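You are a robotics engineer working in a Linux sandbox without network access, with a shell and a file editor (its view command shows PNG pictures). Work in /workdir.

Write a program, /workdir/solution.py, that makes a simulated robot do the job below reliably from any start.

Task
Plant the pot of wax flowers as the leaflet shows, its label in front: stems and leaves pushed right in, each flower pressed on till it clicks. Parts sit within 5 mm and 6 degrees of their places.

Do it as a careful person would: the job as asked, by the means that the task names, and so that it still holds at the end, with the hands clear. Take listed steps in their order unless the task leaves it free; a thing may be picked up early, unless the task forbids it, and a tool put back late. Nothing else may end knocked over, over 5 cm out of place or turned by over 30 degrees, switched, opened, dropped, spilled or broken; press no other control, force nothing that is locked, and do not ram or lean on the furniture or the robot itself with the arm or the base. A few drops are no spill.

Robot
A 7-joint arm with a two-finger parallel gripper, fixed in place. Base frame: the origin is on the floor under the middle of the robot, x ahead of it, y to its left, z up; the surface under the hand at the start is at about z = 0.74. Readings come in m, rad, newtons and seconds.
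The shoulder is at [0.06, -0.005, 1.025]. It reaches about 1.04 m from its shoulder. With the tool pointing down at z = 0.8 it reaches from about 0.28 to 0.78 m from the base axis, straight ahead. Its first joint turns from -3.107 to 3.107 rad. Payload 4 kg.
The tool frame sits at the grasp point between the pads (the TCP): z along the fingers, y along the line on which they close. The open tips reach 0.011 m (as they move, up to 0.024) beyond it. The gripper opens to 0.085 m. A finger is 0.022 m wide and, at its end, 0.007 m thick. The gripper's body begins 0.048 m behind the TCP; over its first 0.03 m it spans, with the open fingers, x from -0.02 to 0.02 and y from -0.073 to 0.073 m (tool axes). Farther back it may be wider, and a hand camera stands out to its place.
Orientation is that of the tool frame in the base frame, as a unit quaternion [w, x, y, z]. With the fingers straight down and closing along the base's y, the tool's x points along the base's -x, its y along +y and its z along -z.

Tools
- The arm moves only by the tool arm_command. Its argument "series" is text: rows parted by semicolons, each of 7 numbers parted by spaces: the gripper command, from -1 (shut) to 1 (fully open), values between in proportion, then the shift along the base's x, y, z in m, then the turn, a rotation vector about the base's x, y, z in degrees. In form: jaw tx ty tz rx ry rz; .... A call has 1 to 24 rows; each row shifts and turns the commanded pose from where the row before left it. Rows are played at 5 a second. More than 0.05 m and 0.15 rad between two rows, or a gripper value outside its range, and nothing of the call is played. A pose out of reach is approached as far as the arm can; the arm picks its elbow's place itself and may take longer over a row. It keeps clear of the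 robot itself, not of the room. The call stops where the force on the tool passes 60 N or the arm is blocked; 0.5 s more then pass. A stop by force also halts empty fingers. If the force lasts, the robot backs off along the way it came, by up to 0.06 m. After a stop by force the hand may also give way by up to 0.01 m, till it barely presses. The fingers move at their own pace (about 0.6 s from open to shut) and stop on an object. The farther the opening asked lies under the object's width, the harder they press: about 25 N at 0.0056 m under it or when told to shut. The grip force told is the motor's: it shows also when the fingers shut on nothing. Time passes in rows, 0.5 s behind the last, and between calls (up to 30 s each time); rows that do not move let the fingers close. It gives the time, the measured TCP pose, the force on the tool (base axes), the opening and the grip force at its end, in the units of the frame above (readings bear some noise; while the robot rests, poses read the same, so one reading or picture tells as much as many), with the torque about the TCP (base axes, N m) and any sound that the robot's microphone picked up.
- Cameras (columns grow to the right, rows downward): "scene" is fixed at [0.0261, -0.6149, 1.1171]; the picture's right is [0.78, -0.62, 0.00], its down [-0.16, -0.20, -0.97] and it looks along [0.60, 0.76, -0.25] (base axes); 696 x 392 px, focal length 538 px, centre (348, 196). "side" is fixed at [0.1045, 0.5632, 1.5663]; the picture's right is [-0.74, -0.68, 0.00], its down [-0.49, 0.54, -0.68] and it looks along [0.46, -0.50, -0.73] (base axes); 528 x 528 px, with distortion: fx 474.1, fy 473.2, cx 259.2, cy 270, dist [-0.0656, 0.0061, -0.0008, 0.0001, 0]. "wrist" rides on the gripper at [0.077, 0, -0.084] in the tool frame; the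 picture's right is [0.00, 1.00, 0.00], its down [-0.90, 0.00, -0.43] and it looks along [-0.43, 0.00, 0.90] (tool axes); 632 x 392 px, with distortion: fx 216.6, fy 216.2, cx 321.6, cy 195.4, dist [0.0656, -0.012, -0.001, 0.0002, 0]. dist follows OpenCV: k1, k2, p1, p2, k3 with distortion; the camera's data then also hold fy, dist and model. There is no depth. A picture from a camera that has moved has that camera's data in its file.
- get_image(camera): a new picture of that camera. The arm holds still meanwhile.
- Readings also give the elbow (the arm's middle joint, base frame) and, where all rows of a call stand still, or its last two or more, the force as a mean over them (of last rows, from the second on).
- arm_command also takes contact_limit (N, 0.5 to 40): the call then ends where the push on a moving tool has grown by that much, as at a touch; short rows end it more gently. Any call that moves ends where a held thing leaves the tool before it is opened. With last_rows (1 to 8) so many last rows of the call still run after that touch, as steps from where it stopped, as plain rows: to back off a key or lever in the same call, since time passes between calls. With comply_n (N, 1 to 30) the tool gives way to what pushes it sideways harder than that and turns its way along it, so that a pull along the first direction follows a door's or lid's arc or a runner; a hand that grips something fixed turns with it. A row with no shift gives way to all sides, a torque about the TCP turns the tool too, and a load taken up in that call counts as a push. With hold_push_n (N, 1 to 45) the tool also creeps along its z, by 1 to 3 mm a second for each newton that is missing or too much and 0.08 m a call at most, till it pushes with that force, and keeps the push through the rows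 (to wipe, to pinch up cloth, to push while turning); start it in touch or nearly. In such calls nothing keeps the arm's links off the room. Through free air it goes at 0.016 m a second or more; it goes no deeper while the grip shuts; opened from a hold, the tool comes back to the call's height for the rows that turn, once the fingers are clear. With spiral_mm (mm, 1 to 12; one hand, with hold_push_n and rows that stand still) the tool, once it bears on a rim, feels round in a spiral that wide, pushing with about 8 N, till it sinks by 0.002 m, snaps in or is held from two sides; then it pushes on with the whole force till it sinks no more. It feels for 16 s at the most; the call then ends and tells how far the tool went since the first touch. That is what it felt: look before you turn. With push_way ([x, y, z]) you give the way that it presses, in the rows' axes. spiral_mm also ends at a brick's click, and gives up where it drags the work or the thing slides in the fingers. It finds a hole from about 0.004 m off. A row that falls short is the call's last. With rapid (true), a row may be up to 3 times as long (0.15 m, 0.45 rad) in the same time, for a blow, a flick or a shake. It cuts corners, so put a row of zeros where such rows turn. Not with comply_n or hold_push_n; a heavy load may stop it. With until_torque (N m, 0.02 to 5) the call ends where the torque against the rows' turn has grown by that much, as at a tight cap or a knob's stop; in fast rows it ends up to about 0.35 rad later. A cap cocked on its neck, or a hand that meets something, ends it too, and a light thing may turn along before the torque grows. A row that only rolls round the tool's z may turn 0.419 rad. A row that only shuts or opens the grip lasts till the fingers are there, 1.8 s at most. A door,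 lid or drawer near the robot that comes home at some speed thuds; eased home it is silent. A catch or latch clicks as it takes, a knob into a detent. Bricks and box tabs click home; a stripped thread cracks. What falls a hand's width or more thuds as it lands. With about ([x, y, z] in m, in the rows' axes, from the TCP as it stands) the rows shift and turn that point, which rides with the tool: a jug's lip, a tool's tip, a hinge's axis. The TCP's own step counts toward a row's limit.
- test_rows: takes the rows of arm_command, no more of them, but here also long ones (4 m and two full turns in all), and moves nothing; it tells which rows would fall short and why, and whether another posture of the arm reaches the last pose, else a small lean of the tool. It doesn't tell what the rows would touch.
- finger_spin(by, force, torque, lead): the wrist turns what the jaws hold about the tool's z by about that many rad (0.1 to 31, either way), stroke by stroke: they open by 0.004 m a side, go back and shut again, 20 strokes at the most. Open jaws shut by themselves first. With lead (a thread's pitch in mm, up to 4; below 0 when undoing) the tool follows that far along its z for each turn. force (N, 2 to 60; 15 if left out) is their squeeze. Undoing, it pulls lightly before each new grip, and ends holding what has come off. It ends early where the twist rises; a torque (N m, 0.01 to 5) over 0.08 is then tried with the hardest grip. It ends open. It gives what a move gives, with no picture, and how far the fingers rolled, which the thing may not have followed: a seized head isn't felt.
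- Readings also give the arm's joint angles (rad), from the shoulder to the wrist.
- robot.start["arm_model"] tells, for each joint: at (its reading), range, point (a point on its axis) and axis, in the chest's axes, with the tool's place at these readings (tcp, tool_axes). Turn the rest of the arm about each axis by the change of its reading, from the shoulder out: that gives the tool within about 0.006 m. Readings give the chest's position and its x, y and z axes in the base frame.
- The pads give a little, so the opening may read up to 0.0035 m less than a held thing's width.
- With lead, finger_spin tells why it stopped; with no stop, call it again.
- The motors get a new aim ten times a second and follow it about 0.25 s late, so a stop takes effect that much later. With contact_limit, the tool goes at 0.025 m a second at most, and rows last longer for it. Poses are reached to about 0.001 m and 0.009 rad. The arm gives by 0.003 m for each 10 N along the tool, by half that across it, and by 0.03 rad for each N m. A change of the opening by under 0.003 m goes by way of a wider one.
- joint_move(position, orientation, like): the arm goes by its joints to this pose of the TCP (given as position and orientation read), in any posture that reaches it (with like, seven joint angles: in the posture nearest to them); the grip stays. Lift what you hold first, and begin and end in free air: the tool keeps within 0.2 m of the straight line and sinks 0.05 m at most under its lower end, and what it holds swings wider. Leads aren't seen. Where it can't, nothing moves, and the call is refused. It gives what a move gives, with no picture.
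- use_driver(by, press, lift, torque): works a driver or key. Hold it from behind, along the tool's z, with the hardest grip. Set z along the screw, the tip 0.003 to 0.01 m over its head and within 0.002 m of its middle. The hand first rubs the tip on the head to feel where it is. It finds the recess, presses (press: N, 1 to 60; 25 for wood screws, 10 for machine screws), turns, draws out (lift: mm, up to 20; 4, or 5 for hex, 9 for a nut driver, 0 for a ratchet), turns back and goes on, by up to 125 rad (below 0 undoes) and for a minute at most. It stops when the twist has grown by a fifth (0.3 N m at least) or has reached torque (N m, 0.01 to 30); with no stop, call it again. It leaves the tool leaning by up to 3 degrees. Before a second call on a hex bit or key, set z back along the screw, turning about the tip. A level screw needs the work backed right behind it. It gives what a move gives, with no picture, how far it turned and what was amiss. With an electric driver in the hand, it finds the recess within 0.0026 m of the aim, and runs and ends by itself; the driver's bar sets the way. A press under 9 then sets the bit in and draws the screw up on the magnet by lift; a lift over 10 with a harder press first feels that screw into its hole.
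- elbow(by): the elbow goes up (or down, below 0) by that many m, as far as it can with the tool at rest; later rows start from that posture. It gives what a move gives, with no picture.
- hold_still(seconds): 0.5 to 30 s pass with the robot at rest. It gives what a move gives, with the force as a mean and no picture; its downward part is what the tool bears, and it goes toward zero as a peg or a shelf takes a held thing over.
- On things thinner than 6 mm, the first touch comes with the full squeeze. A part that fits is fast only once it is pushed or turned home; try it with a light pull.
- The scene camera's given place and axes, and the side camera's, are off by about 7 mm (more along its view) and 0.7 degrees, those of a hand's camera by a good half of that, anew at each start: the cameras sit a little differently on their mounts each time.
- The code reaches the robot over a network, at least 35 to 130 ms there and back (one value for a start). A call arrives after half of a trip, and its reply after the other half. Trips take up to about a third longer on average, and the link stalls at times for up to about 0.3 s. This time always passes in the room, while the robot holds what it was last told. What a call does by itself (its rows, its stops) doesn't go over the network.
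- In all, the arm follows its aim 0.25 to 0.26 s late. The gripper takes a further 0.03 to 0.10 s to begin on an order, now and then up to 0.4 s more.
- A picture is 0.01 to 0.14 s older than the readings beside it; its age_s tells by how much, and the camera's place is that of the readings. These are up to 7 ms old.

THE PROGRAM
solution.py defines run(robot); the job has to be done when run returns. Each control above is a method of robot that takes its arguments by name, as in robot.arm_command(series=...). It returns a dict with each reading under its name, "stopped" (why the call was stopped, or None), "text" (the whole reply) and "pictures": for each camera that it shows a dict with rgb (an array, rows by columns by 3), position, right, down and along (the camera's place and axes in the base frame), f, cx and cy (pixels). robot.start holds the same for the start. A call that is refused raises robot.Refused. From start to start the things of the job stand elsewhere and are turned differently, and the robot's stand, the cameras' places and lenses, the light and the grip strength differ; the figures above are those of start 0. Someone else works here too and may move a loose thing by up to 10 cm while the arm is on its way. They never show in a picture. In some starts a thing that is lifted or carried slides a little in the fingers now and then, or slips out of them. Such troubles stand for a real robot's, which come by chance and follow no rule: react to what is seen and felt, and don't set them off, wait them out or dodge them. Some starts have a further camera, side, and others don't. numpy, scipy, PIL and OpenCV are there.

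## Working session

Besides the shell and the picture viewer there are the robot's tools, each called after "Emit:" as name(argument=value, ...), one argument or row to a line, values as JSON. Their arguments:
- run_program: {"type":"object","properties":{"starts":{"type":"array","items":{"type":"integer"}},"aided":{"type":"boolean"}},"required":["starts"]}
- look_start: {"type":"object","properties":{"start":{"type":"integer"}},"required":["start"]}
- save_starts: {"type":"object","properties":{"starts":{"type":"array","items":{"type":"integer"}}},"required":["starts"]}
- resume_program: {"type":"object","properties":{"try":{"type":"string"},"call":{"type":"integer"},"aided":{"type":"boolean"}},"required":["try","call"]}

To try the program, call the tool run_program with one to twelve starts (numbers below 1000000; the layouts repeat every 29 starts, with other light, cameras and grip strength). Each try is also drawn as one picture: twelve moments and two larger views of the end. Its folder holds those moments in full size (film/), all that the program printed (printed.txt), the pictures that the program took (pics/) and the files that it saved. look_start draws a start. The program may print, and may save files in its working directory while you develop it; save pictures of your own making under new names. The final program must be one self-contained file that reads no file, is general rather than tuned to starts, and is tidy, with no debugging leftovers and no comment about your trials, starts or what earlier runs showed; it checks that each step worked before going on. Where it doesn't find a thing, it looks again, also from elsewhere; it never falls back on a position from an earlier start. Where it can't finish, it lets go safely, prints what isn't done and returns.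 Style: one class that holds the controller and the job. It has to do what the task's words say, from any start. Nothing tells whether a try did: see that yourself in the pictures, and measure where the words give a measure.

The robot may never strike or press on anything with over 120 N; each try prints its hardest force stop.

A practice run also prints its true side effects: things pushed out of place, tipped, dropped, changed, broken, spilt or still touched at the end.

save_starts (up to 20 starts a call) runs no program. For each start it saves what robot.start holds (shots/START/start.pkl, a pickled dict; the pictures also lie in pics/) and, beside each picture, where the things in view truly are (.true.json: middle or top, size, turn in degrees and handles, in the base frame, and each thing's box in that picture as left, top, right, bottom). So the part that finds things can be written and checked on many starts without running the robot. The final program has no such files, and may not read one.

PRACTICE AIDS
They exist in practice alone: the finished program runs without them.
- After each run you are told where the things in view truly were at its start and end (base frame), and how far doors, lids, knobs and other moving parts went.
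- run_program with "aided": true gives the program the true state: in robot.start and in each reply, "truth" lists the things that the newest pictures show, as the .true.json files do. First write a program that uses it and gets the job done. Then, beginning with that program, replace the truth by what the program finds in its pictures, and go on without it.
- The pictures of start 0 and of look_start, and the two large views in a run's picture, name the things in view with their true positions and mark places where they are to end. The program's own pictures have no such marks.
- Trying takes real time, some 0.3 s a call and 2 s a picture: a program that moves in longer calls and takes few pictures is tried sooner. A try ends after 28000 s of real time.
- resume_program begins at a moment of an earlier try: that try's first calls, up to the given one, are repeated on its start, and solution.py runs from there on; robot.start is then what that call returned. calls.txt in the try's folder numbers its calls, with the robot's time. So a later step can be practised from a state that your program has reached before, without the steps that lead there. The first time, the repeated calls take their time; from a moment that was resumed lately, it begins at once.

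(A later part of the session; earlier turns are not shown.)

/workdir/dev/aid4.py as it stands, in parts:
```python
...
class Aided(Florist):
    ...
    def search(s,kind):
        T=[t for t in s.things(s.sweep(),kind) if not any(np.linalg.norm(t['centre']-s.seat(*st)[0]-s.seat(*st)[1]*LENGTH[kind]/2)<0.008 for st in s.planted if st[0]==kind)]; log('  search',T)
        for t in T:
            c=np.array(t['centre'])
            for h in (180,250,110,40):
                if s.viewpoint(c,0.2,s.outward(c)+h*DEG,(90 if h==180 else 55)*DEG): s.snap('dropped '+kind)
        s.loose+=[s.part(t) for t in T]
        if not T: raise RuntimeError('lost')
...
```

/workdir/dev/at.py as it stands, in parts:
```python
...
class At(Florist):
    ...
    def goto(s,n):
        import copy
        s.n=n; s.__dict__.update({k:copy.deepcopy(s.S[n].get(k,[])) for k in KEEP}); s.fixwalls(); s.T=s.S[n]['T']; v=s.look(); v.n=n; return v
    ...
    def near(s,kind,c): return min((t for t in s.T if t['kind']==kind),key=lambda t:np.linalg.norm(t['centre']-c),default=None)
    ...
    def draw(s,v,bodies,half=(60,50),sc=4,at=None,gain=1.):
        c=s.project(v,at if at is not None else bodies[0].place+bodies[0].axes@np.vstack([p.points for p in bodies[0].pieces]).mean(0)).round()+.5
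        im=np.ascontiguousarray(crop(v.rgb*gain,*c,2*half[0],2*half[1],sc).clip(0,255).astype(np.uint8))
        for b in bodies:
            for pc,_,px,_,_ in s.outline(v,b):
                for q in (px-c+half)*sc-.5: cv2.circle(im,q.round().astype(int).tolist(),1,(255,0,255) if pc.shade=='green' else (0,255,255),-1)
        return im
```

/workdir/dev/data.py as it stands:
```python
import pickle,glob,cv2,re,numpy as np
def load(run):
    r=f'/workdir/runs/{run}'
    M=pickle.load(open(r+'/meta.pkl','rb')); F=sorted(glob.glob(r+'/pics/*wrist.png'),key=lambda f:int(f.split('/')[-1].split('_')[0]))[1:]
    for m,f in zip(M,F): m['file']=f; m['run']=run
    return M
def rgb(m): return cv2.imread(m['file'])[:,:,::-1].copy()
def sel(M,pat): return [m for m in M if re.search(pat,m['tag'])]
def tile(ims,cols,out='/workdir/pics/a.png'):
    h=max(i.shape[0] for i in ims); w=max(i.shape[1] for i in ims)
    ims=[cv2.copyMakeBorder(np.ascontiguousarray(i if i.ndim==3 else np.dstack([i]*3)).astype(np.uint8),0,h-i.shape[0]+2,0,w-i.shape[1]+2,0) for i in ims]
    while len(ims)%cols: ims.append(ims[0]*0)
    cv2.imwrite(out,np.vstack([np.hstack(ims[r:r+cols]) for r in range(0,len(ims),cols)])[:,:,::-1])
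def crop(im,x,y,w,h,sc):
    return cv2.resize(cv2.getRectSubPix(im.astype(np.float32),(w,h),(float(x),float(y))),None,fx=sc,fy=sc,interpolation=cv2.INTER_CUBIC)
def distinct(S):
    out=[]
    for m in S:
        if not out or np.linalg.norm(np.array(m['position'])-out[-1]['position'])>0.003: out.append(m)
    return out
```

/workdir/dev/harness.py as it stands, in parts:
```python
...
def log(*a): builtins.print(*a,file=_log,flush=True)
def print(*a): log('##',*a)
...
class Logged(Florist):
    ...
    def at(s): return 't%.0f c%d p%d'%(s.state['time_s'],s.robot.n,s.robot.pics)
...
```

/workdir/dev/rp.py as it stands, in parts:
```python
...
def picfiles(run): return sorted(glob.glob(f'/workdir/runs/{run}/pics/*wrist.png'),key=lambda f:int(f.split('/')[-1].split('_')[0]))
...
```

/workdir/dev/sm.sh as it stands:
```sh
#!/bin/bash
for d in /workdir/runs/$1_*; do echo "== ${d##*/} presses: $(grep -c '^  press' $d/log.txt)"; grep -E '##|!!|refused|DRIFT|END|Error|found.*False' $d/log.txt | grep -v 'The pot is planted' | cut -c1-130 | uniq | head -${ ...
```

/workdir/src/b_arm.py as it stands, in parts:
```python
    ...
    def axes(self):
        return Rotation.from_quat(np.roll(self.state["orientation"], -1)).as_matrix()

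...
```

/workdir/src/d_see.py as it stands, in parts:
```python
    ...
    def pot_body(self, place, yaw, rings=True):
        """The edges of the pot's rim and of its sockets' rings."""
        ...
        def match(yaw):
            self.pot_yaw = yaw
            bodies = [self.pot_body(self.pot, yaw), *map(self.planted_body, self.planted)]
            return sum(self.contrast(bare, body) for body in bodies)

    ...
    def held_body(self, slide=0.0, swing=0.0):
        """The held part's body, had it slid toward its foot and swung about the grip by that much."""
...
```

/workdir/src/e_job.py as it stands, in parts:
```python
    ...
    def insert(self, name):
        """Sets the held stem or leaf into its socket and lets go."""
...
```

```bash
cd /workdir; (python dev/rp.py 034_start21 034_start10 > /tmp/rp1.txt 2>&1 &) ; dev/sm.sh 034 12; echo; head -30 runs/034_start10/log.txt | cut -c1-150; n=$(grep -n 'Setback' runs/034_start21/log.txt | head -1 | cut -d: -f1); sed -n "$((n-14)),$((n+25))p" runs/034_start21/log.txt | cut -c1-130
```

```text
== 034_start10 presses: 0
  refused arm_command row 5 steps farther than a row can; nothing moved
## Setback: row 5 steps farther than a row can; nothing moved.
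  refused arm_command row 5 steps farther than a row can; nothing moved
## Setback: row 5 steps farther than a row can; nothing moved.
  refused arm_command row 5 steps farther than a row can; nothing moved
## Setback: row 5 steps farther than a row can; nothing moved.
  refused arm_command row 5 steps farther than a row can; nothing moved
## Setback: row 5 steps farther than a row can; nothing moved.
  refused arm_command row 5 steps farther than a row can; nothing moved
## Setback: row 5 steps farther than a row can; nothing moved.
  refused arm_command row 5 steps farther than a row can; nothing moved
## Setback: row 5 steps farther than a row can; nothing moved.
== 034_start14 presses: 38
 found 11 False t40 c29 p13 12 views
## Setback: the leaf did not find its socket.
    blade leaf 0.95 top off [4.5 0.7 16.4] err !![0.5 -1.3 4.8] tilt 27/28 t987 c681 p192
END t1057 c717 p200
== 034_start18 presses: 24
    inhand [0.3 -1.1 -0.7] tilt 14/15 w 0.0124 TRUE DRIFT [-2.0 -0.5 0.9] -1
## Setback: the orange head has slid in the fingers.
    inhand [-0.6 0.4 1.5] tilt 0/5 w 0.0404 TRUE DRIFT [0.2 0.0 -2.5] 5
    inhand [-0.2 1.3 1.3] tilt 0/5 w 0.0404 TRUE DRIFT [-0.1 -0.8 -2.2] 5
  refused joint_move it found no way there; nothing moved
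END t1021 c673 p183
== 034_start19 presses: 19
END t1012 c654 p185
== 034_start20 presses: 19
END t857 c569 p171
== 034_start21 presses: 31
    inhand [-0.9 0.1 -0.3] tilt 1/0 w 0.0122 TRUE DRIFT [-0.1 -0.4 2.5] -1
    inhand [-1.6 -0.3 -1.0] tilt 14/11 w 0.0123 TRUE DRIFT [2.1 -0.0 1.0] -2
    inhand [-0.8 0.1 1.9] tilt 14/19 w 0.0412 TRUE DRIFT [0.4 0.1 -1.8] 5
    inhand [-0.8 0.5 2.0] tilt 14/19 w 0.0412 TRUE DRIFT [0.5 -0.3 -1.9] 5
    inhand [-1.2 -0.1 2.1] tilt 14/19 w 0.0412 TRUE DRIFT [0.9 0.2 -2.0] 5
    inhand [-1.0 0.1 1.8] tilt 14/18 w 0.0412 TRUE DRIFT [0.7 0.1 -1.7] 4
    inhand [-1.4 -0.1 2.0] tilt 14/19 w 0.0412 TRUE DRIFT [1.0 0.3 -1.9] 5
## Setback: the leaf is out of the hand's reach.
## Not done: leaf (right).
END t1717 c1101 p370
== 034_start22 presses: 19
END t1028 c670 p185
== 034_start8 presses: 26
    inhand [0.4 0.9 -3.0] tilt 12/12 w 0.0124 TRUE DRIFT [2.2 -0.0 4.2] -3
    inhand [-0.5 0.8 -1.7] tilt 14/14 w 0.0124 TRUE DRIFT [2.7 -0.3 3.5] -3
## Setback: the leaf is not in the hand.
  !! stop t775 c539 p158 stopped in row 3: the held thing left the tool; the commanded pose is now the measured one
END t1034 c692 p201

    pot score [0.82 0.11]
    pot score [0.57 0.01]
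    leaflet 0.82
    holder 0.71
 found 12 True t43 c29 p13 12 views
  pot fit [-0.8 -0.7 0.3] 0.0 [0.96 0.96 0.91 0.96] [3.2 2.1 11.7 5.0 0.6 -5.9] t69 c38 p17
    label [1.51]
move pot -100 [-26.2 -4.9 -0.0] t74 c41 p18
    pot [-0.8 -0.7 0.3] 0.0 0.96 t82 c45 p19
    pot [-1.0 -0.6 0.3] 0.1 0.96 t83 c47 p20
  refused arm_command row 5 steps farther than a row can; nothing moved
## Setback: row 5 steps farther than a row can; nothing moved.
   t85 c49 p20
move pot -100 [-26.0 -4.9 -0.0] t86 c50 p20
    pot [-1.0 -1.0 0.3] 0.1 0.97 t88 c53 p21
    pot [-1.1 -0.9 0.3] 0.1 0.97 t90 c55 p22
  refused arm_command row 5 steps farther than a row can; nothing moved
## Setback: row 5 steps farther than a row can; nothing moved.
   t91 c57 p22
move pot -100 [-25.9 -4.7 -0.0] t93 c58 p22
    pot [-1.0 -0.8 0.3] 0.1 0.97 t95 c61 p23
    pot [-1.1 -0.8 0.3] 0.1 0.96 t97 c64 p24
  refused arm_command row 5 steps farther than a row can; nothing moved
## Setback: row 5 steps farther than a row can; nothing moved.
   t99 c66 p24
move pot -100 [-25.9 -4.7 -0.0] t100 c67 p24
    pot [-1.0 -0.6 0.3] 0.1 0.96 t102 c70 p25
    pot [-1.2 -0.9 0.3] 0.1 0.96 t104 c73 p26
  refused arm_command row 5 steps farther than a row can; nothing moved
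## Setback: row 5 steps farther than a row can; nothing moved.
    inhand [-0.4 0.5 0.2] tilt 25/23 w 0.0061 
  press 3 [-0.0 0.5 22.2] [-0.4 0.7 15.6] [0.1, -0.1, 0.4] True
  press 5 [-0.4 0.7 15.6] [-0.3 0.7 15.6] [1.0, 0.8, 0.1] True
    pot [1.1 1.0 -0.6] 0.1 0.75 t731 c512 p153
    inhand [0.2 -0.2 0.2] tilt 25/22 w 0.0061 
    pot [1.0 1.0 -0.6] 0.1 0.79 t732 c514 p154
    inhand [-1.3 0.3 0.0] tilt 25/22 w 0.0061 
  press 3 [-0.1 -0.2 21.1] [0.7 -0.0 14.2] [-0.2, 0.1, 0.2] True
  press 5 [0.7 -0.0 14.2] [-0.4 -0.3 0.8] [-0.8, 0.0, 0.9] False
    blade leaf 0.95 top off [5.0 -0.6 17.2] err [-0.5 -0.6 4.5] tilt 28/28 t757 c534 p158
  blade error 89.9 proud 17.3 ('true yaw 89', '[-0.7 2.7 12.7]')
    pot [1.2 0.5 -0.6] 0.1 0.88 t767 c537 p159
    blade leaf 0.92 top off [1.5 -1.1 1.3] err [-0.6 -0.9 0.4] tilt 26/26 t792 c553 p162
  blade error -1.2 proud 1.3 ('true yaw 1', '[-0.6 1.0 0.9]')
## Setback: the leaf is out of the hand's reach.
   t792 c553 p162
    pot score [0.3  0.06]
    leaflet 0.84
    holder 0.82
 found 1 True t833 c582 p174 12 views
    leaf True [0.539 0.382 0.745] [1.0 0.8 0.0] tilt 90/90 yaw 0
  pot fit [1.1 0.3 -0.5] 0.2 [0.86 0.89 0.8  0.94] [-0.0 1.2 -2.8 -3.4 5.3 6.6] t858 c595 p178
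## Setback: the leaf is out of the hand's reach.
   t858 c595 p178
    pot score [0.31 0.04]
    leaflet 0.81
    holder 0.83
 found 1 True t903 c624 p190 12 views
    leaf True [0.539 0.382 0.745] [0.9 0.7 0.0] tilt 90/90 yaw 0
  pot fit [1.1 0.3 -0.4] -1.0 [0.89 0.88 0.84 0.93] [-0.1 1.1 -2.9 -4.0 4.9 7.4] t927 c637 p194
## Setback: the leaf is out of the hand's reach.
   t927 c637 p194
    pot score [0.34 0.06]
    leaflet 0.85
    holder 0.83
 found 1 True t974 c666 p206 12 views
    leaf True [0.538 0.383 0.745] [0.7 1.2 0.0] tilt 90/90 yaw 0
  pot fit [1.0 0.4 -0.3] -0.3 [0.91 0.88 0.83 0.92] [-0.0 1.0 -2.8 -4.5 5.2 6.3] t998 c679 p210
## Setback: the leaf is out of the hand's reach.
   t998 c679 p210
```

```bash
cd /workdir && sleep 45; python - <<'E'
import sys; sys.path.insert(0,'/workdir/dev')
from rp import *
F=picfiles('034_start21')
cv2.imwrite('pics/a.png',np.vstack([np.hstack([cv2.imread(F[n]) for n in r]) for r in ((163,164),(169,170))]))
E
cat /tmp/rp1.txt
```

```text
(no output)
```

View /workdir/pics/a.png

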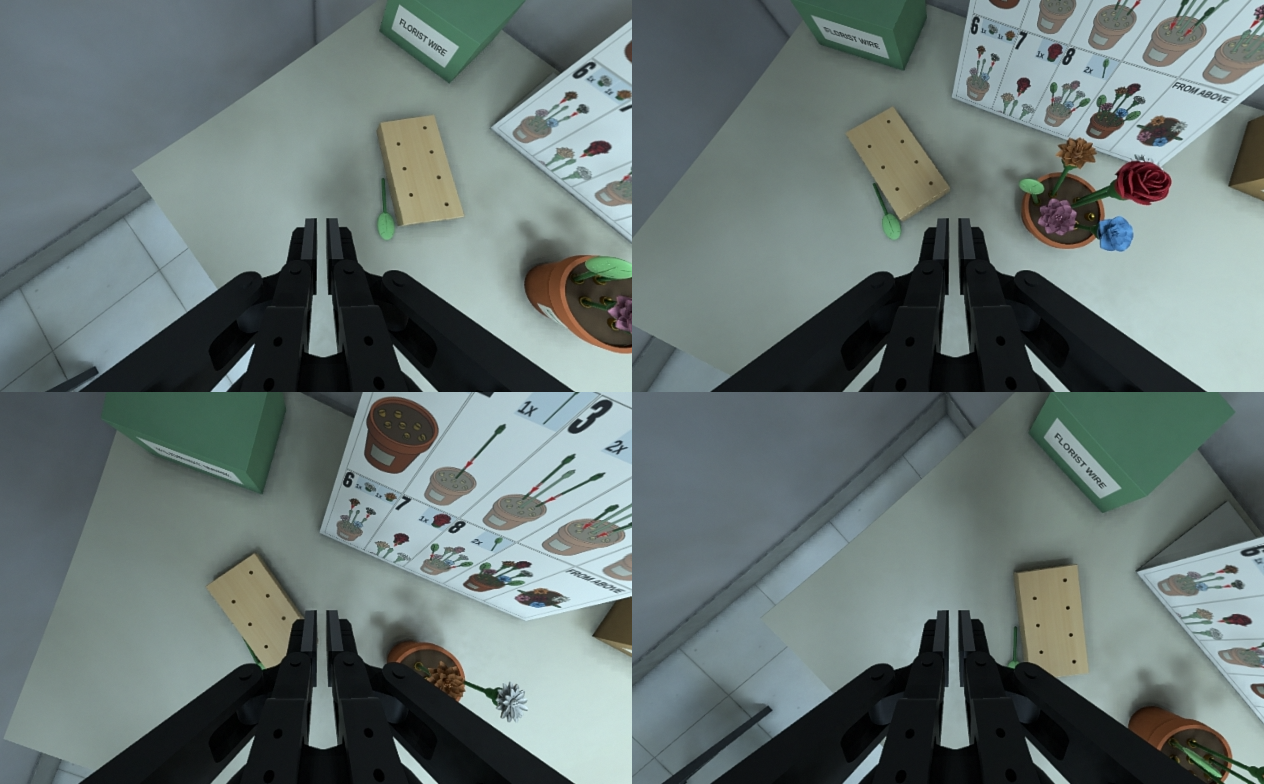

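```bash
cd /workdir && cat > /tmp/t9.py <<'E'
import glob,re,sys
for f in sorted(sum((glob.glob(f'/workdir/runs/{r}_*/log.txt') for r in sys.argv[1:]),[])):
    L=open(f).read().split('\n'); leaf=False; out=[]; pot=ih=''
    for l in L:
        if re.match(r'^(leaf|\w+ stem|\w+ head) t',l):
            if out: print(f.split('/')[-2],lean,' | '.join(out))
            leaf=l.startswith('leaf'); out=[]; lean=re.search(r'lean (\S+)',l)[1]; fit=False
        if not leaf: continue
        if l.startswith('  fit'): fit=True; lean+=' '+l.split()[1]
        m=re.match(r'\s+pot (\[.*?\])',l)
        if m: pot=m[1]
        m=re.match(r'\s+inhand !?!?(\[.*?\]) tilt (\S+)',l)
        if m: ih=m[2]
        m=re.match(r'\s+press (\d) \[.*?\] \[\S+ \S+ (\S+)\]',l)
        if m and fit:
            if m[1]=='3': out.append('%s %s'%(ih[3:],m[2].split('.')[0]))
            else: out[-1]+='>'+m[2].split('.')[0]
    if out: print(f.split('/')[-2],lean,' | '.join(out))
E
python /tmp/t9.py 032 034; python /tmp/t9.py 033 | grep -v start8
```

```text
032_start1 40 left 23 14>-1
032_start1 45 right 28 12>0
032_start13 50 left 24 0
032_start13 40 right 26 14>-1
032_start2 40 left 24 0
032_start2 40 right 25 1
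032_start4 45 left 24 15>-0
032_start4 40 right 26 -0
032_start5 40 left 26 16>-0
032_start5 50 right 27 15>0
032_start6 45 left 26 -0
032_start6 40 right 25 -0
034_start14 40 left 26 0
034_start14 45 right 27 16>16 | 27 16>16 | 26 16>16 | 26 16>16 | 26 8>8 | 28 16>16>-0
034_start14 40 right 25 13>0
034_start18 40 left 26 12>-0
034_start18 45 right 25 -0
034_start19 40 left 23 -0
034_start19 40 right 26 12>0
034_start20 40 left 24 -0
034_start20 40 right 25 15>0
034_start21 40 left 23 15>15 | 22 14>0
034_start22 40 left 25 -1
034_start22 40 right 25 -0
034_start8 40 left 26 -0
034_start8 45 right 25 0
033_start10 50 left 26 13>0>10>-0
033_start10 45 left 25 15>1
033_start11 40 left 26 15>1
033_start11 40 right 25 -0
033_start12 40 left 26 18>18 | 26 18>18 | 26 18>18 | 26 15>-1
033_start12 40 right 25 15>-0
033_start14 40 left 25 16>13 | 23 0
033_start17 40 left 25 15>0
033_start17 40 right 26 14>-1
033_start18 40 left 26 12>-1
033_start18 45 right 26 -0
033_start7 45 left 22 1>0
033_start7 40 left 24 -0
033_start7 40 right 28 2>2
033_start7 40 right 27 -0
033_start9 40 left 26 0
033_start9 45 right 23 14>14 | 23 14>14 | 23 13>12 | 23 14>14 | 23 15>15 | 23 15>14>0
033_start9 40 right 25 0
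```

```bash
cd /workdir && n=$(grep -n 'did not find' runs/034_start14/log.txt | head -1 | cut -d: -f1); sed -n "$((n-50)),$((n))p" runs/034_start14/log.txt | cut -c1-110;  grep -A28 -E '^leaf t.*lean 40' runs/033_start12/log.txt | grep -B12 -A12 '18\.[0-9]\]' | head -40 | cut -c1-110
```

```text
  blade error 78.8 proud 9.4 ('true yaw -81', '[1.3 2.1 9.9]')
    pot [-0.7 0.1 -0.1] -0.5 0.85 t767 c521 p156
    blade leaf 0.90 top off [2.6 0.7 1.5] err [-0.7 0.2 0.7] tilt 26/26 t789 c537 p159
  blade error 0.6 proud 1.5 ('true yaw 0', '[0.3 1.8 0.8]')
leaf t789 c537 p159 lean 45 at 0.058 skew 0 room 21.0 cost 0.0
    tracked [-0.9 -1.0 -0.9] tilt 90/90 yaw 0 0.96 moved 1.0 t796 c541 p160
    tracked [-0.8 -0.7 -0.8] tilt 90/90 yaw 1 0.96 moved 0.3 t797 c543 p161
    tracked [-0.8 -0.9 -0.8] tilt 90/90 yaw 1 0.90 moved 0.2 t799 c546 p162
    hold 0.83 slide 0 swing 0 [-0.1 -1.1 -0.1]
    hold 0.81 slide 0 swing 2 [ 0.9 -0.1 -0.9]
    inhand [-0.9 -0.4 -0.4] tilt 91/90 yaw -0 w 0.0059 
    pot [-0.7 0.1 -0.1] -0.5 0.42 t818 c556 p165
    inhand [-0.6 -1.4 -0.6] tilt 25/26 w 0.0059 
  fit right room 10.2 cost 2.5
    pot [-0.9 0.2 -0.1] -0.5 0.72 t822 c560 p166
    inhand [-1.2 -0.7 -0.5] tilt 25/26 w 0.0059 
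    pot [-1.5 0.4 -0.1] -0.6 0.68 t823 c562 p167
    inhand [-1.1 -0.7 -1.2] tilt 25/27 w 0.0059 
  press 3 [0.2 -1.0 22.0] [-0.4 -0.1 16.2] [-0.1, -1.6, 0.2] True
  press 5 [-0.4 -0.1 16.2] [-0.4 -0.0 16.2] [0.0, -1.0, 0.5] True
    pot [-1.3 0.3 -0.1] -0.6 0.71 t829 c569 p168
    inhand [-0.4 -0.9 -0.9] tilt 25/26 w 0.0059 
    pot [-1.6 0.5 -0.1] -0.6 0.65 t830 c571 p169
    inhand [-1.1 -1.0 -0.7] tilt 25/27 w 0.0059 
  press 3 [0.4 0.5 21.9] [0.1 0.1 16.5] [0.0, -0.8, 1.2] True
  press 5 [0.1 0.1 16.5] [-0.3 -0.5 16.3] [-0.1, 0.1, 1.6] True
    pot [-1.8 0.6 -0.1] -0.7 0.66 t836 c577 p170
    inhand [-0.8 -0.9 -1.0] tilt 25/26 w 0.0059 
    pot [-1.4 0.4 -0.1] -0.7 0.70 t836 c579 p171
    inhand [-0.8 -0.4 -1.3] tilt 25/26 w 0.0059 
  press 3 [0.5 -0.7 21.7] [0.4 -0.3 16.1] [0.0, -1.0, 0.8] True
  press 5 [0.4 -0.3 16.1] [0.3 -0.5 16.1] [0.3, -0.6, 0.0] True
    pot [-1.1 0.3 -0.1] -0.7 0.71 t842 c586 p172
    inhand [-0.9 -0.5 -0.3] tilt 25/26 w 0.0059 
    pot [-1.4 0.4 -0.1] -0.7 0.67 t843 c588 p173
    inhand [-0.7 -1.1 -0.7] tilt 25/26 w 0.0059 
  press 3 [0.8 -0.4 21.5] [0.7 0.7 16.4] [-0.8, -1.7, 1.0] True
  press 5 [0.7 0.7 16.4] [0.7 0.6 16.4] [-0.7, -0.2, -0.2] True
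    pot [-1.4 0.4 -0.1] -0.7 0.69 t848 c593 p174
    inhand [-0.8 -1.0 -0.4] tilt 25/26 w 0.0059 
    pot [-1.4 0.4 -0.1] -0.7 0.70 t848 c595 p175
    inhand [-0.6 -0.3 -0.5] tilt 25/26 w 0.0059 
  press 3 [0.0 0.6 21.4] [1.0 0.1 8.5] [0.1, 0.2, 1.1] True
  press 5 [1.0 0.1 8.5] [0.7 -0.1 8.4] [-0.6, 0.8, 0.8] True
    pot [-1.6 0.5 -0.1] -0.8 0.69 t854 c600 p176
    inhand [-0.3 -1.1 -0.1] tilt 25/28 w 0.0059 
    pot [-1.8 0.6 -0.1] -0.8 0.66 t855 c602 p177
    inhand [-0.9 -0.5 -0.2] tilt 25/28 w 0.0059 
  press 3 [0.3 -0.6 21.8] [-0.2 -0.2 16.4] [0.0, 0.4, -0.2] True
  press 5 [-0.2 -0.2 16.4] [-0.3 -0.4 16.3] [0.1, -1.2, 0.3] True
## Setback: the leaf did not find its socket.
    tracked [-1.0 0.4 -1.1] tilt 90/90 yaw -0 0.96 moved 0.1 t845 c578 p171
    hold 0.94 slide 0 swing -2 [-0.4  1.1 -0.4]
    hold 0.94 slide 0 swing 1 [ 0.7 -0.2 -0.6]
    inhand [-1.6 0.8 -1.5] tilt 91/90 yaw 1 w 0.0059 
  refused joint_move it found no way there; nothing moved
    pot [-0.3 0.4 -0.8] -0.2 0.81 t862 c587 p174
    inhand [-1.5 1.3 -2.2] tilt 25/26 w 0.0059 
  fit left room 15.5 cost 1.9
    pot [-0.1 -0.3 -0.8] -0.1 0.84 t872 c593 p175
    inhand [-1.3 0.8 -1.7] tilt 25/26 w 0.0059 
    pot [0.5 -2.3 -0.8] -0.1 0.76 t873 c595 p176
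    inhand [-0.7 0.3 -1.3] tilt 25/26 w 0.0059 
  press 3 [0.3 -0.4 21.6] [0.5 -0.7 18.8] [0.5, 0.2, 0.0] True
  press 5 [0.5 -0.7 18.8] [-0.0 0.9 18.4] [-1.2, 0.7, 0.5] True
    pot [0.6 -2.8 -0.8] -0.1 0.75 t877 c600 p177
    inhand [-0.7 1.4 -2.3] tilt 25/26 w 0.0059 
    pot [0.6 -2.3 -0.8] -0.1 0.74 t879 c603 p178
    inhand [-1.0 0.3 -0.9] tilt 25/26 w 0.0059 
  press 3 [-0.7 0.2 21.3] [0.1 0.2 18.4] [0.4, 1.2, 0.5] True
  press 5 [0.1 0.2 18.4] [-0.1 0.1 18.4] [0.2, 0.5, 0.2] True
    pot [0.2 -1.6 -0.8] -0.1 0.82 t884 c609 p179
    inhand [-1.4 1.0 -1.5] tilt 25/26 w 0.0059 
    pot [0.3 -1.6 -0.8] -0.1 0.76 t886 c612 p180
    inhand [-0.7 0.4 -2.2] tilt 25/26 w 0.0059 
  press 3 [-0.3 -0.9 20.9] [-1.9 -0.3 18.2] [0.2, 0.3, 1.8] True
  press 5 [-1.9 -0.3 18.2] [-1.9 -0.5 18.2] [0.0, -0.7, -0.3] True
--
leaf t1027 c719 p210 lean 40 at 0.058 skew 0 room 23.2 cost 0.0
    tracked [-0.3 0.4 -0.3] tilt 90/90 yaw 0 0.96 moved 1.1 t1040 c725 p211
    tracked [-0.3 0.4 -0.3] tilt 90/90 yaw -0 0.96 moved 0.1 t1041 c727 p212
    tracked [-0.2 0.6 -0.2] tilt 90/90 yaw 0 0.96 moved 0.3 t1043 c730 p213
    hold 0.92 slide 0 swing 0 [-0.1 -0.4 -0.1]
    hold 0.92 slide 0 swing 0 [-0.1 -0.1  0.1]
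    inhand [-0.2 -0.5 -1.1] tilt 90/90 yaw -1 w 0.006 
    pot [-0.3 -0.8 -0.7] 0.8 0.68 t1060 c739 p216
    inhand [-0.1 0.3 -0.7] tilt 25/25 w 0.006 
  fit right room 11.3 cost 2.4
    pot [-0.8 0.7 -0.7] 0.7 0.76 t1065 c743 p217
```

```bash
cd /workdir && python dev/rp.py 034_start14 && cat /tmp/rp1.txt && cat > /tmp/t10.py <<'E'
exec(open('dev/at.py').read())
ims=[]
for run,N in (('034_start14',(163,164,165,166,167,175)),('033_start9',(172,176))):
  s=At(run)
  for n in N:
    v=s.goto(n)
    if s.held is None: continue
    b=s.held_body(); t=s.near('leaf',s.tcp)
    ax=b.axes[:,2]; print(n,s.S[n]['by'][:2],'yaw est %.1f true %.1f'%(np.degrees(np.arctan2(ax[1],ax[0]))+90,t['yaw']),t['tilt'],s.held.foot,s.held.axis)
    ims.append(s.draw(v,[b,s.pot_body(s.pot,s.pot_yaw)],half=(38,45),sc=6,at=b.place,gain=1.5))
tile(ims,4,'pics/a.png')
E
python /tmp/t10.py
```

```text
034_start14 200 61
034_start21 370 110
034_start10 46 8
163 ['pick', 'pick'] yaw est -1.8 true -1.0 90 [ 0.0323 -0.      0.0607] [-0.7083  0.     -0.7059]
164 ['fit', 'carry_out'] yaw est -1.4 true -1.0 90 [ 0.0322 -0.0011  0.0606] [-0.7083  0.0072 -0.7059]
165 ['observe', 'hover'] yaw est -14.5 true 153.0 26 [ 0.0331 -0.0013  0.0597] [-0.7235  0.0078 -0.6903]
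166 ['observe', 'insert'] yaw est -15.1 true 152.0 26 [ 0.0331 -0.0013  0.0597] [-0.7235  0.0078 -0.6903]
167 ['observe', 'insert'] yaw est -13.7 true 153.0 27 [ 0.0331 -0.0013  0.0597] [-0.7235  0.0078 -0.6903]
175 ['observe', 'insert'] yaw est -15.1 true 153.0 26 [ 0.0331 -0.0013  0.0597] [-0.7235  0.0078 -0.6903]
172 ['observe', 'insert'] yaw est -22.0 true 139.0 23 [0.0319 0.0008 0.0599] [-0.7089 -0.0047 -0.7053]
176 ['observe', 'insert'] yaw est -21.8 true 138.0 23 [0.0319 0.0008 0.0599] [-0.7089 -0.0047 -0.7053]
```

View /workdir/pics/a.png

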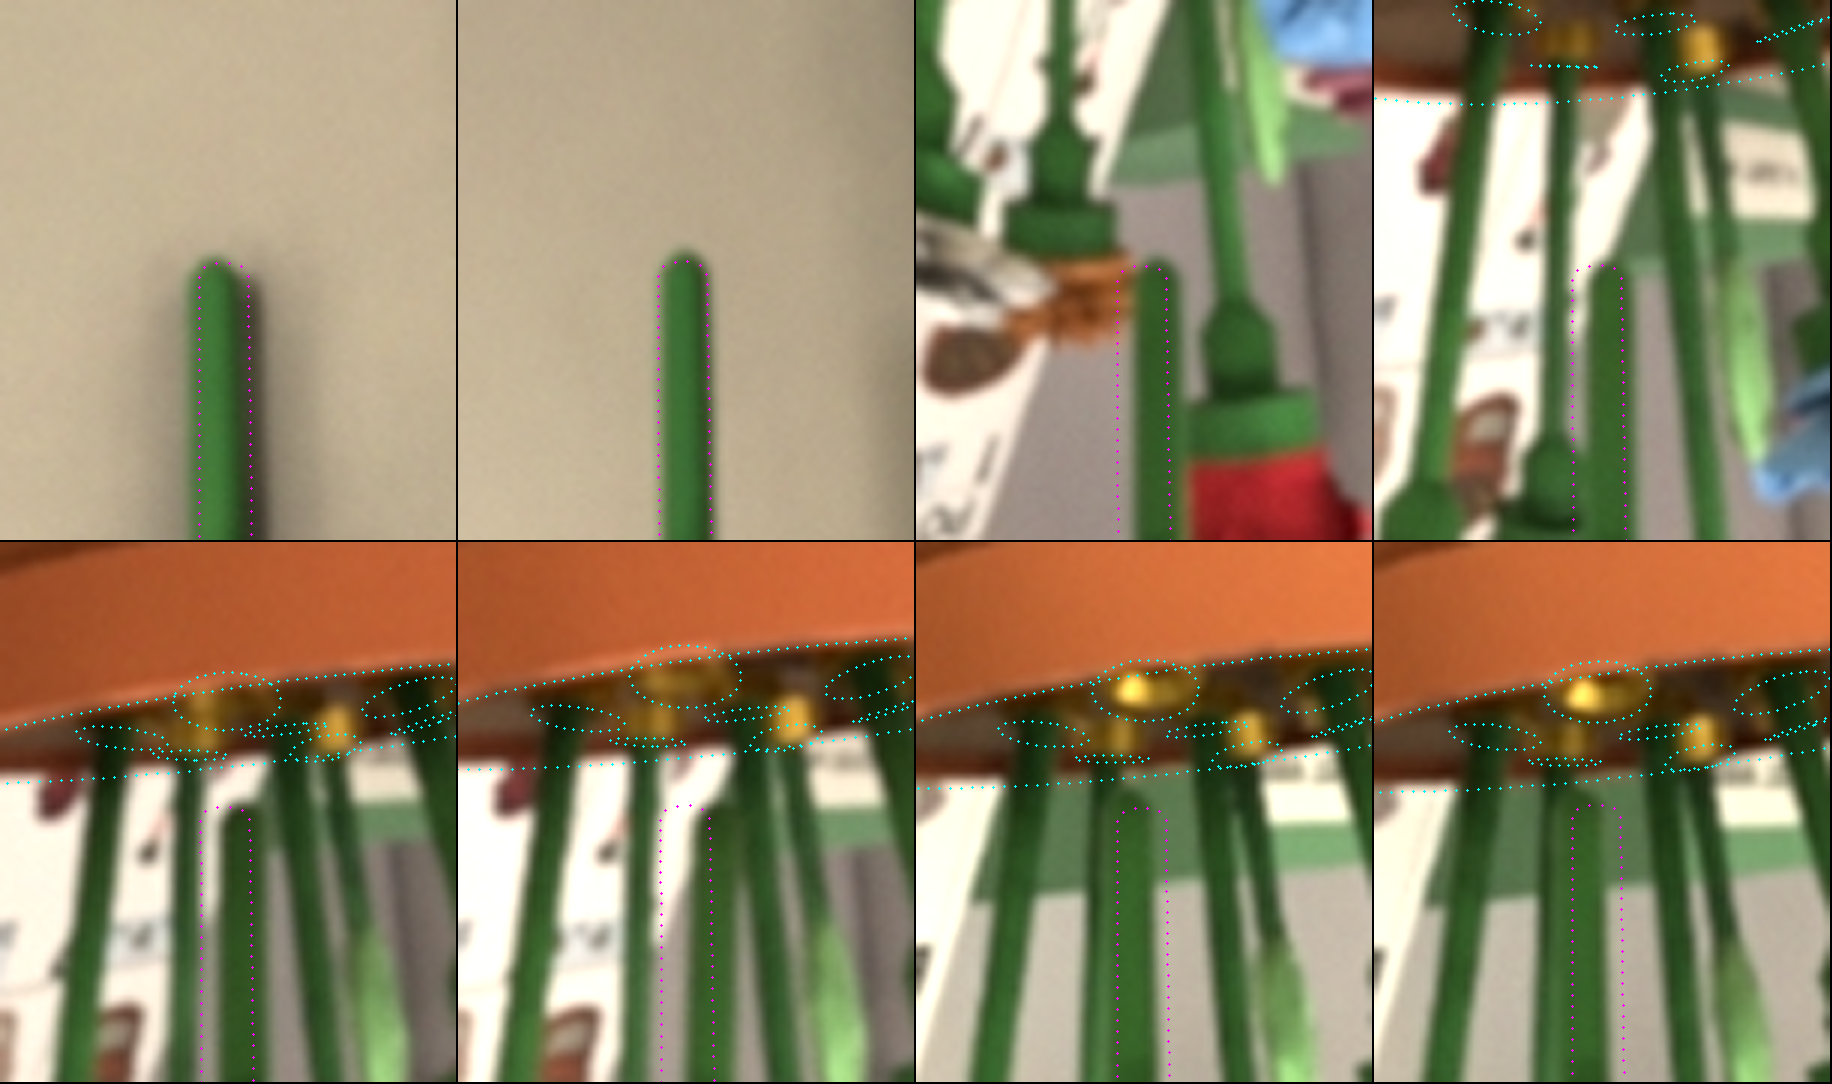

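```bash
cd /workdir; wc -l src/*.py dev/harness.py; cat src/a_head.py
```

```text
   224 src/a_head.py
   155 src/b_arm.py
   266 src/c_plan.py
   769 src/d_see.py
   385 src/e_job.py
   101 dev/harness.py
  1900 total
"""Plants the pot of wax flowers as its leaflet shows, guided by the wrist camera.

Lengths are in metres and angles in radians. A part is described by its foot
(the end that goes into a socket or onto a stem) and its axis (foot to top).
A hold is the same pair, given in the tool frame.
"""
from contextlib import suppress
from functools import cache
from itertools import islice, product
from types import SimpleNamespace

import cv2
import numpy as np
from scipy.ndimage import binary_fill_holes, map_coordinates
from scipy.spatial import cKDTree
from scipy.spatial.distance import cdist
from scipy.spatial.transform import Rotation

DEG = np.pi / 180
UP = np.array([0.0, 0.0, 1.0])
ACROSS = np.array([0.0, 1.0, 0.0])
SHIFTS, TURNS = np.eye(12)[:3], np.eye(12)[3:6]
MOUNT_ERRORS = np.eye(12)[6:] * np.repeat([[0.004], [0.007]], 3, axis=0)

# The leaflet's steps; left and right are as seen when facing the label.
STEPS = [
    ("long stem", "centre"),
    ("medium stem", "back left"), ("medium stem", "back right"),
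    ("short stem", "front left"), ("short stem", "front right"),
    ("blue head", "front right"), ("pink head", "front left"),
    ("white head", "back right"), ("orange head", "back left"),
    ("red head", "centre"),
    ("leaf", "left"), ("leaf", "right"),
]

# Bearing from the pot's right, distance from its middle, outward tilt.
SOCKETS = {
    "centre": (0.0, 0.0, 0.0),
    "right": (0.0, 0.042, 25 * DEG),
    "back right": (45 * DEG, 0.028, 14 * DEG),
    "back left": (135 * DEG, 0.028, 14 * DEG),
    "left": (180 * DEG, 0.042, 25 * DEG),
    "front left": (225 * DEG, 0.028, 14 * DEG),
    "front right": (315 * DEG, 0.028, 14 * DEG),
}
POT_HEIGHT, RIM_OUTER, RIM_INNER, RING = 0.0733, 0.060, 0.0537, 0.0064
SOIL_DEPTH, SOCKET_DEPTH, PEG, HOLDER_FLOOR = 0.0053, 0.0315, 0.006, 0.006
LEAFLET, HOLDER, BOX_HEIGHT = (0.42, 0.193, 0.265), (0.2, 0.105, 0.032), 0.09    # width, depth, height
WALL_BEHIND, WALL_LEFT = 0.21, 1.0                          # of the leaflet's front edge
ROD, COLLAR, PETALS, BASE, BASE_HEIGHT = 0.003, 0.0065, 0.0225, 0.012, 0.009
# The petals of each head: distances from its foot, with their radius there.
PETAL_SHAPE = {"red head": ((0.009, 0.011), (0.026, 0.02), (0.035, 0.014)),
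               "pink head": ((0.01, 0.0165), (0.017, 0.021), (0.02, 0.02), (0.028, 0.007)),
               "orange head": ((0.012, 0.017), (0.017, 0.0195), (0.022, 0.016), (0.03, 0.003)),
               "blue head": ((0.0095, 0.0145), (0.0205, 0.0215), (0.023, 0.005)),
               "white head": ((0.011, 0.013), (0.015, 0.023), (0.019, 0.018))}

# A stem's collar and peg, likewise, from its top.
COLLAR_SHAPE = ((-0.023, 0.0028), (-0.0156, 0.0063), (-0.0052, 0.0063))
PEG_SHAPE = ((-0.006, 0.002), (0.0, 0.002))

# Length of each part, and how far from its foot it is gripped.
LENGTH = {"long stem": 0.156, "medium stem": 0.121, "short stem": 0.086, "leaf": 0.118,
          "red head": 0.039, "pink head": 0.030, "orange head": 0.030,
          "blue head": 0.024, "white head": 0.020}
GRIP_AT = {"long stem": 0.143, "medium stem": 0.108, "short stem": 0.073, "leaf": 0.058,
           "red head": 0.024, "pink head": 0.019, "orange head": 0.019,
           "blue head": 0.018, "white head": 0.017}

# By family: width where it is gripped, and the jaws' opening to take it and to let it go.
WIDTH = {"stem": 0.013, "head": 0.045, "leaf": 0.006}
TAKING = {"stem": 0.026, "head": 0.062, "leaf": 0.018}
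LEAVING = {"stem": 0.022, "head": 0.054, "leaf": 0.014}
RESTING = {"stem": 0.005, "head": PETALS, "leaf": 0.005}    # height of its middle when it lies
LEAF_SHORT = 0.015                                          # a leaf is first set in only this far from home
BLADE_AT, BLADE_SIZE = 0.092, np.array([0.016, 0.005, 0.026])
# Where to aim, try by try, when a part does not go in. The camera leaves a rod's foot in doubt along x only.
ROD_NUDGES = 0.0025 * np.outer([0, 0, 1, -1, 2, -2], [1, 0, 0])
HEAD_NUDGES = 0.001 * np.array([[0, 0, 0], [0, 0, 0], [2, 0, 0], [-2, 0, 0], [1, 2, 0], [-1, -2, 0], [-1, 2, 0], [1, -2, 0]])
POT_REACH = 0.63                                            # from the shoulder; farther out the leaves are hard to turn
TRIES = 14                                                  # at one task, before it is given up

# Hue and strength of each colour, in the plane of log(red / green) and log(blue / green).
TINTS = {"red head": (9 * DEG, 1.4), "pink head": (27 * DEG, 0.55), "orange head": (-45 * DEG, 0.67),
         "blue head": (138 * DEG, 0.58), "clay": (-33 * DEG, 0.6), "wood": (-59 * DEG, 0.3)}

# Rows of views over the table: distance from the robot, pitch, bearings from the pot (in degrees).
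SURVEY = ((0.55, 104, (39, 13, -13, -39)), (0.66, 86, (-39, -13, 13, 39)), (0.36, 80, (42, 14, -14, -42)))
SPARE_VIEWS = ((300, 50), (60, 50), (340, 55), (20, 40), (280, 35), (80, 35))    # heading and pitch
FOLDED = (0.15, 0.0, 1.5)                                   # second to fourth joint: the wrist high and drawn in
CAMERA_AT = np.array([0.077, 0.0, -0.084])
CAMERA_PITCH = 25.5 * DEG
REACHES = (5, 2.5, 1.5, 1)                                  # pixels within which edges are sought, pass by pass
WIDE_REACHES = (10,) + REACHES
CELL, CELLS = 0.003, 440                                    # the grid on which the table is mapped


def unit(vector):
    return np.asarray(vector, float) / np.linalg.norm(vector)


def level(bearing):
    """The horizontal direction with this bearing."""
    return np.array([np.cos(bearing), np.sin(bearing), 0.0])


def turn(rotation_vector):
    return cv2.Rodrigues(np.asarray(rotation_vector, float))[0]


def wrap(angle):
    return (angle + np.pi) % (2 * np.pi) - np.pi


def frame(z, y):
    """Axes (as columns) with this z, and y as near as can be to the one given."""
    z = unit(z)
    y = unit(y - z * (y @ z))
    return np.column_stack([np.cross(y, z), y, z])


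def pivot(arm, way):
    """Shift and turn of a body that turns about way through the point at arm from its origin."""
    return np.r_[np.cross(arm, way), way]


def circle(centre, axis, radius, count):
    axes = frame(axis, np.array([0.31, 0.95, 0.02]))
    angles = np.arange(count) * 2 * np.pi / count
    return centre + radius * np.c_[np.cos(angles), np.sin(angles)] @ axes[:, :2].T


def ramp(values, low, high):
    """0 at low, 1 at high, and even in between."""
    return np.clip((values - low) / (high - low), 0, 1)


def blur(picture, sigma):
    return cv2.GaussianBlur(picture, (0, 0), sigma)


def disc(radius):
    """A round kernel on the grid."""
    reach = int(radius / CELL)
    return (np.hypot(*np.mgrid[-reach:reach + 1, -reach:reach + 1]) * CELL <= radius).astype(np.uint8)


def ring_mean(plan, inner, outer):
    """For each cell of a plan, the mean over a ring around it."""
    kernel = disc(outer).astype(np.float32)
    cv2.circle(kernel, (len(kernel) // 2,) * 2, int(inner / CELL), 0, -1)
    return cv2.filter2D(plan, -1, kernel / kernel.sum())


def summit(plan):
    return np.unravel_index(plan.argmax(), plan.shape)


def largest_patch(mask):
    _, patches, sizes, _ = cv2.connectedComponentsWithStats(mask)
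    return patches == 1 + sizes[1:, cv2.CC_STAT_AREA].argmax()


def sample(picture, pixels):
    """A picture's values at these pixels; 0 outside it."""
    return map_coordinates(picture, [pixels[..., 1], pixels[..., 0]], order=1, output=np.float32)


def family(kind):
    return kind.split()[-1]


def loose_part(kind, foot, axis, steady=False):
    """A steady part is known to stand or lie squarely; any other keeps the close views that fix its pose."""
    return SimpleNamespace(kind=kind, foot=foot, axis=axis, steady=steady, views=[])


def stem_step(name):
    """The step that plants the stem in this socket."""
    return next(step for step in STEPS if step[1] == name)


class Setback(Exception):
    """A step did not go as planned."""


class NoWay(Setback):
    """The arm cannot get to a place."""


class Florist:
    """The controller and the job."""

    def __init__(self, robot):
        self.robot = robot
        self.state = robot.start
        self.troubles = (Setback, robot.Refused, ValueError, cv2.error)    # the last two: a picture with nothing to fit
        model = robot.start["arm_model"]
        joints = np.vstack([np.array(model["point"])[[1, 3, 5]], model["tcp"]])
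        self.links = np.linalg.norm(np.diff(joints, axis=0), axis=1)
        self.shoulder = np.r_[model["point"][0][:2], joints[0, 2]] + robot.start["chest position"]
        self.limits = np.array(model["range"]).T
        self.opening = robot.start["width"]
        self.mount = np.zeros(6)        # wrist camera's error: shift and turn
        self.mount_doubt = 1.0
        self.white = np.full(3, 150.0)  # colour of the table
        self.corner = None              # of the grid
        self.table = 0.74
        self.pot = None                 # middle of the rim
        self.home = None                # where the pot belongs
        self.pot_yaw = 0.0              # bearing of the pot's right-hand side
        self.backdrop = self.holder = np.empty((0, 4))    # leaflet and boxes, stem holder: as spheres
        self.walls = []                 # each as its normal and its offset along that
        self.snags = []                 # postures in which the arm was stopped
        self.field = None               # the cells of the grid where parts can be
        self.bare = np.empty((0, 3))    # points of open table
        self.loose = []
        self.planted = []
        self.pushed = set()             # the sockets whose leaves have been pushed home
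        self.held = None
        self.way_out = UP               # along which the hand can leave the work
        self.clicks = self.surveys = 0
        self.pot_lost = self.stale = True    # whether the pot, and whether anything, has to be looked for
```

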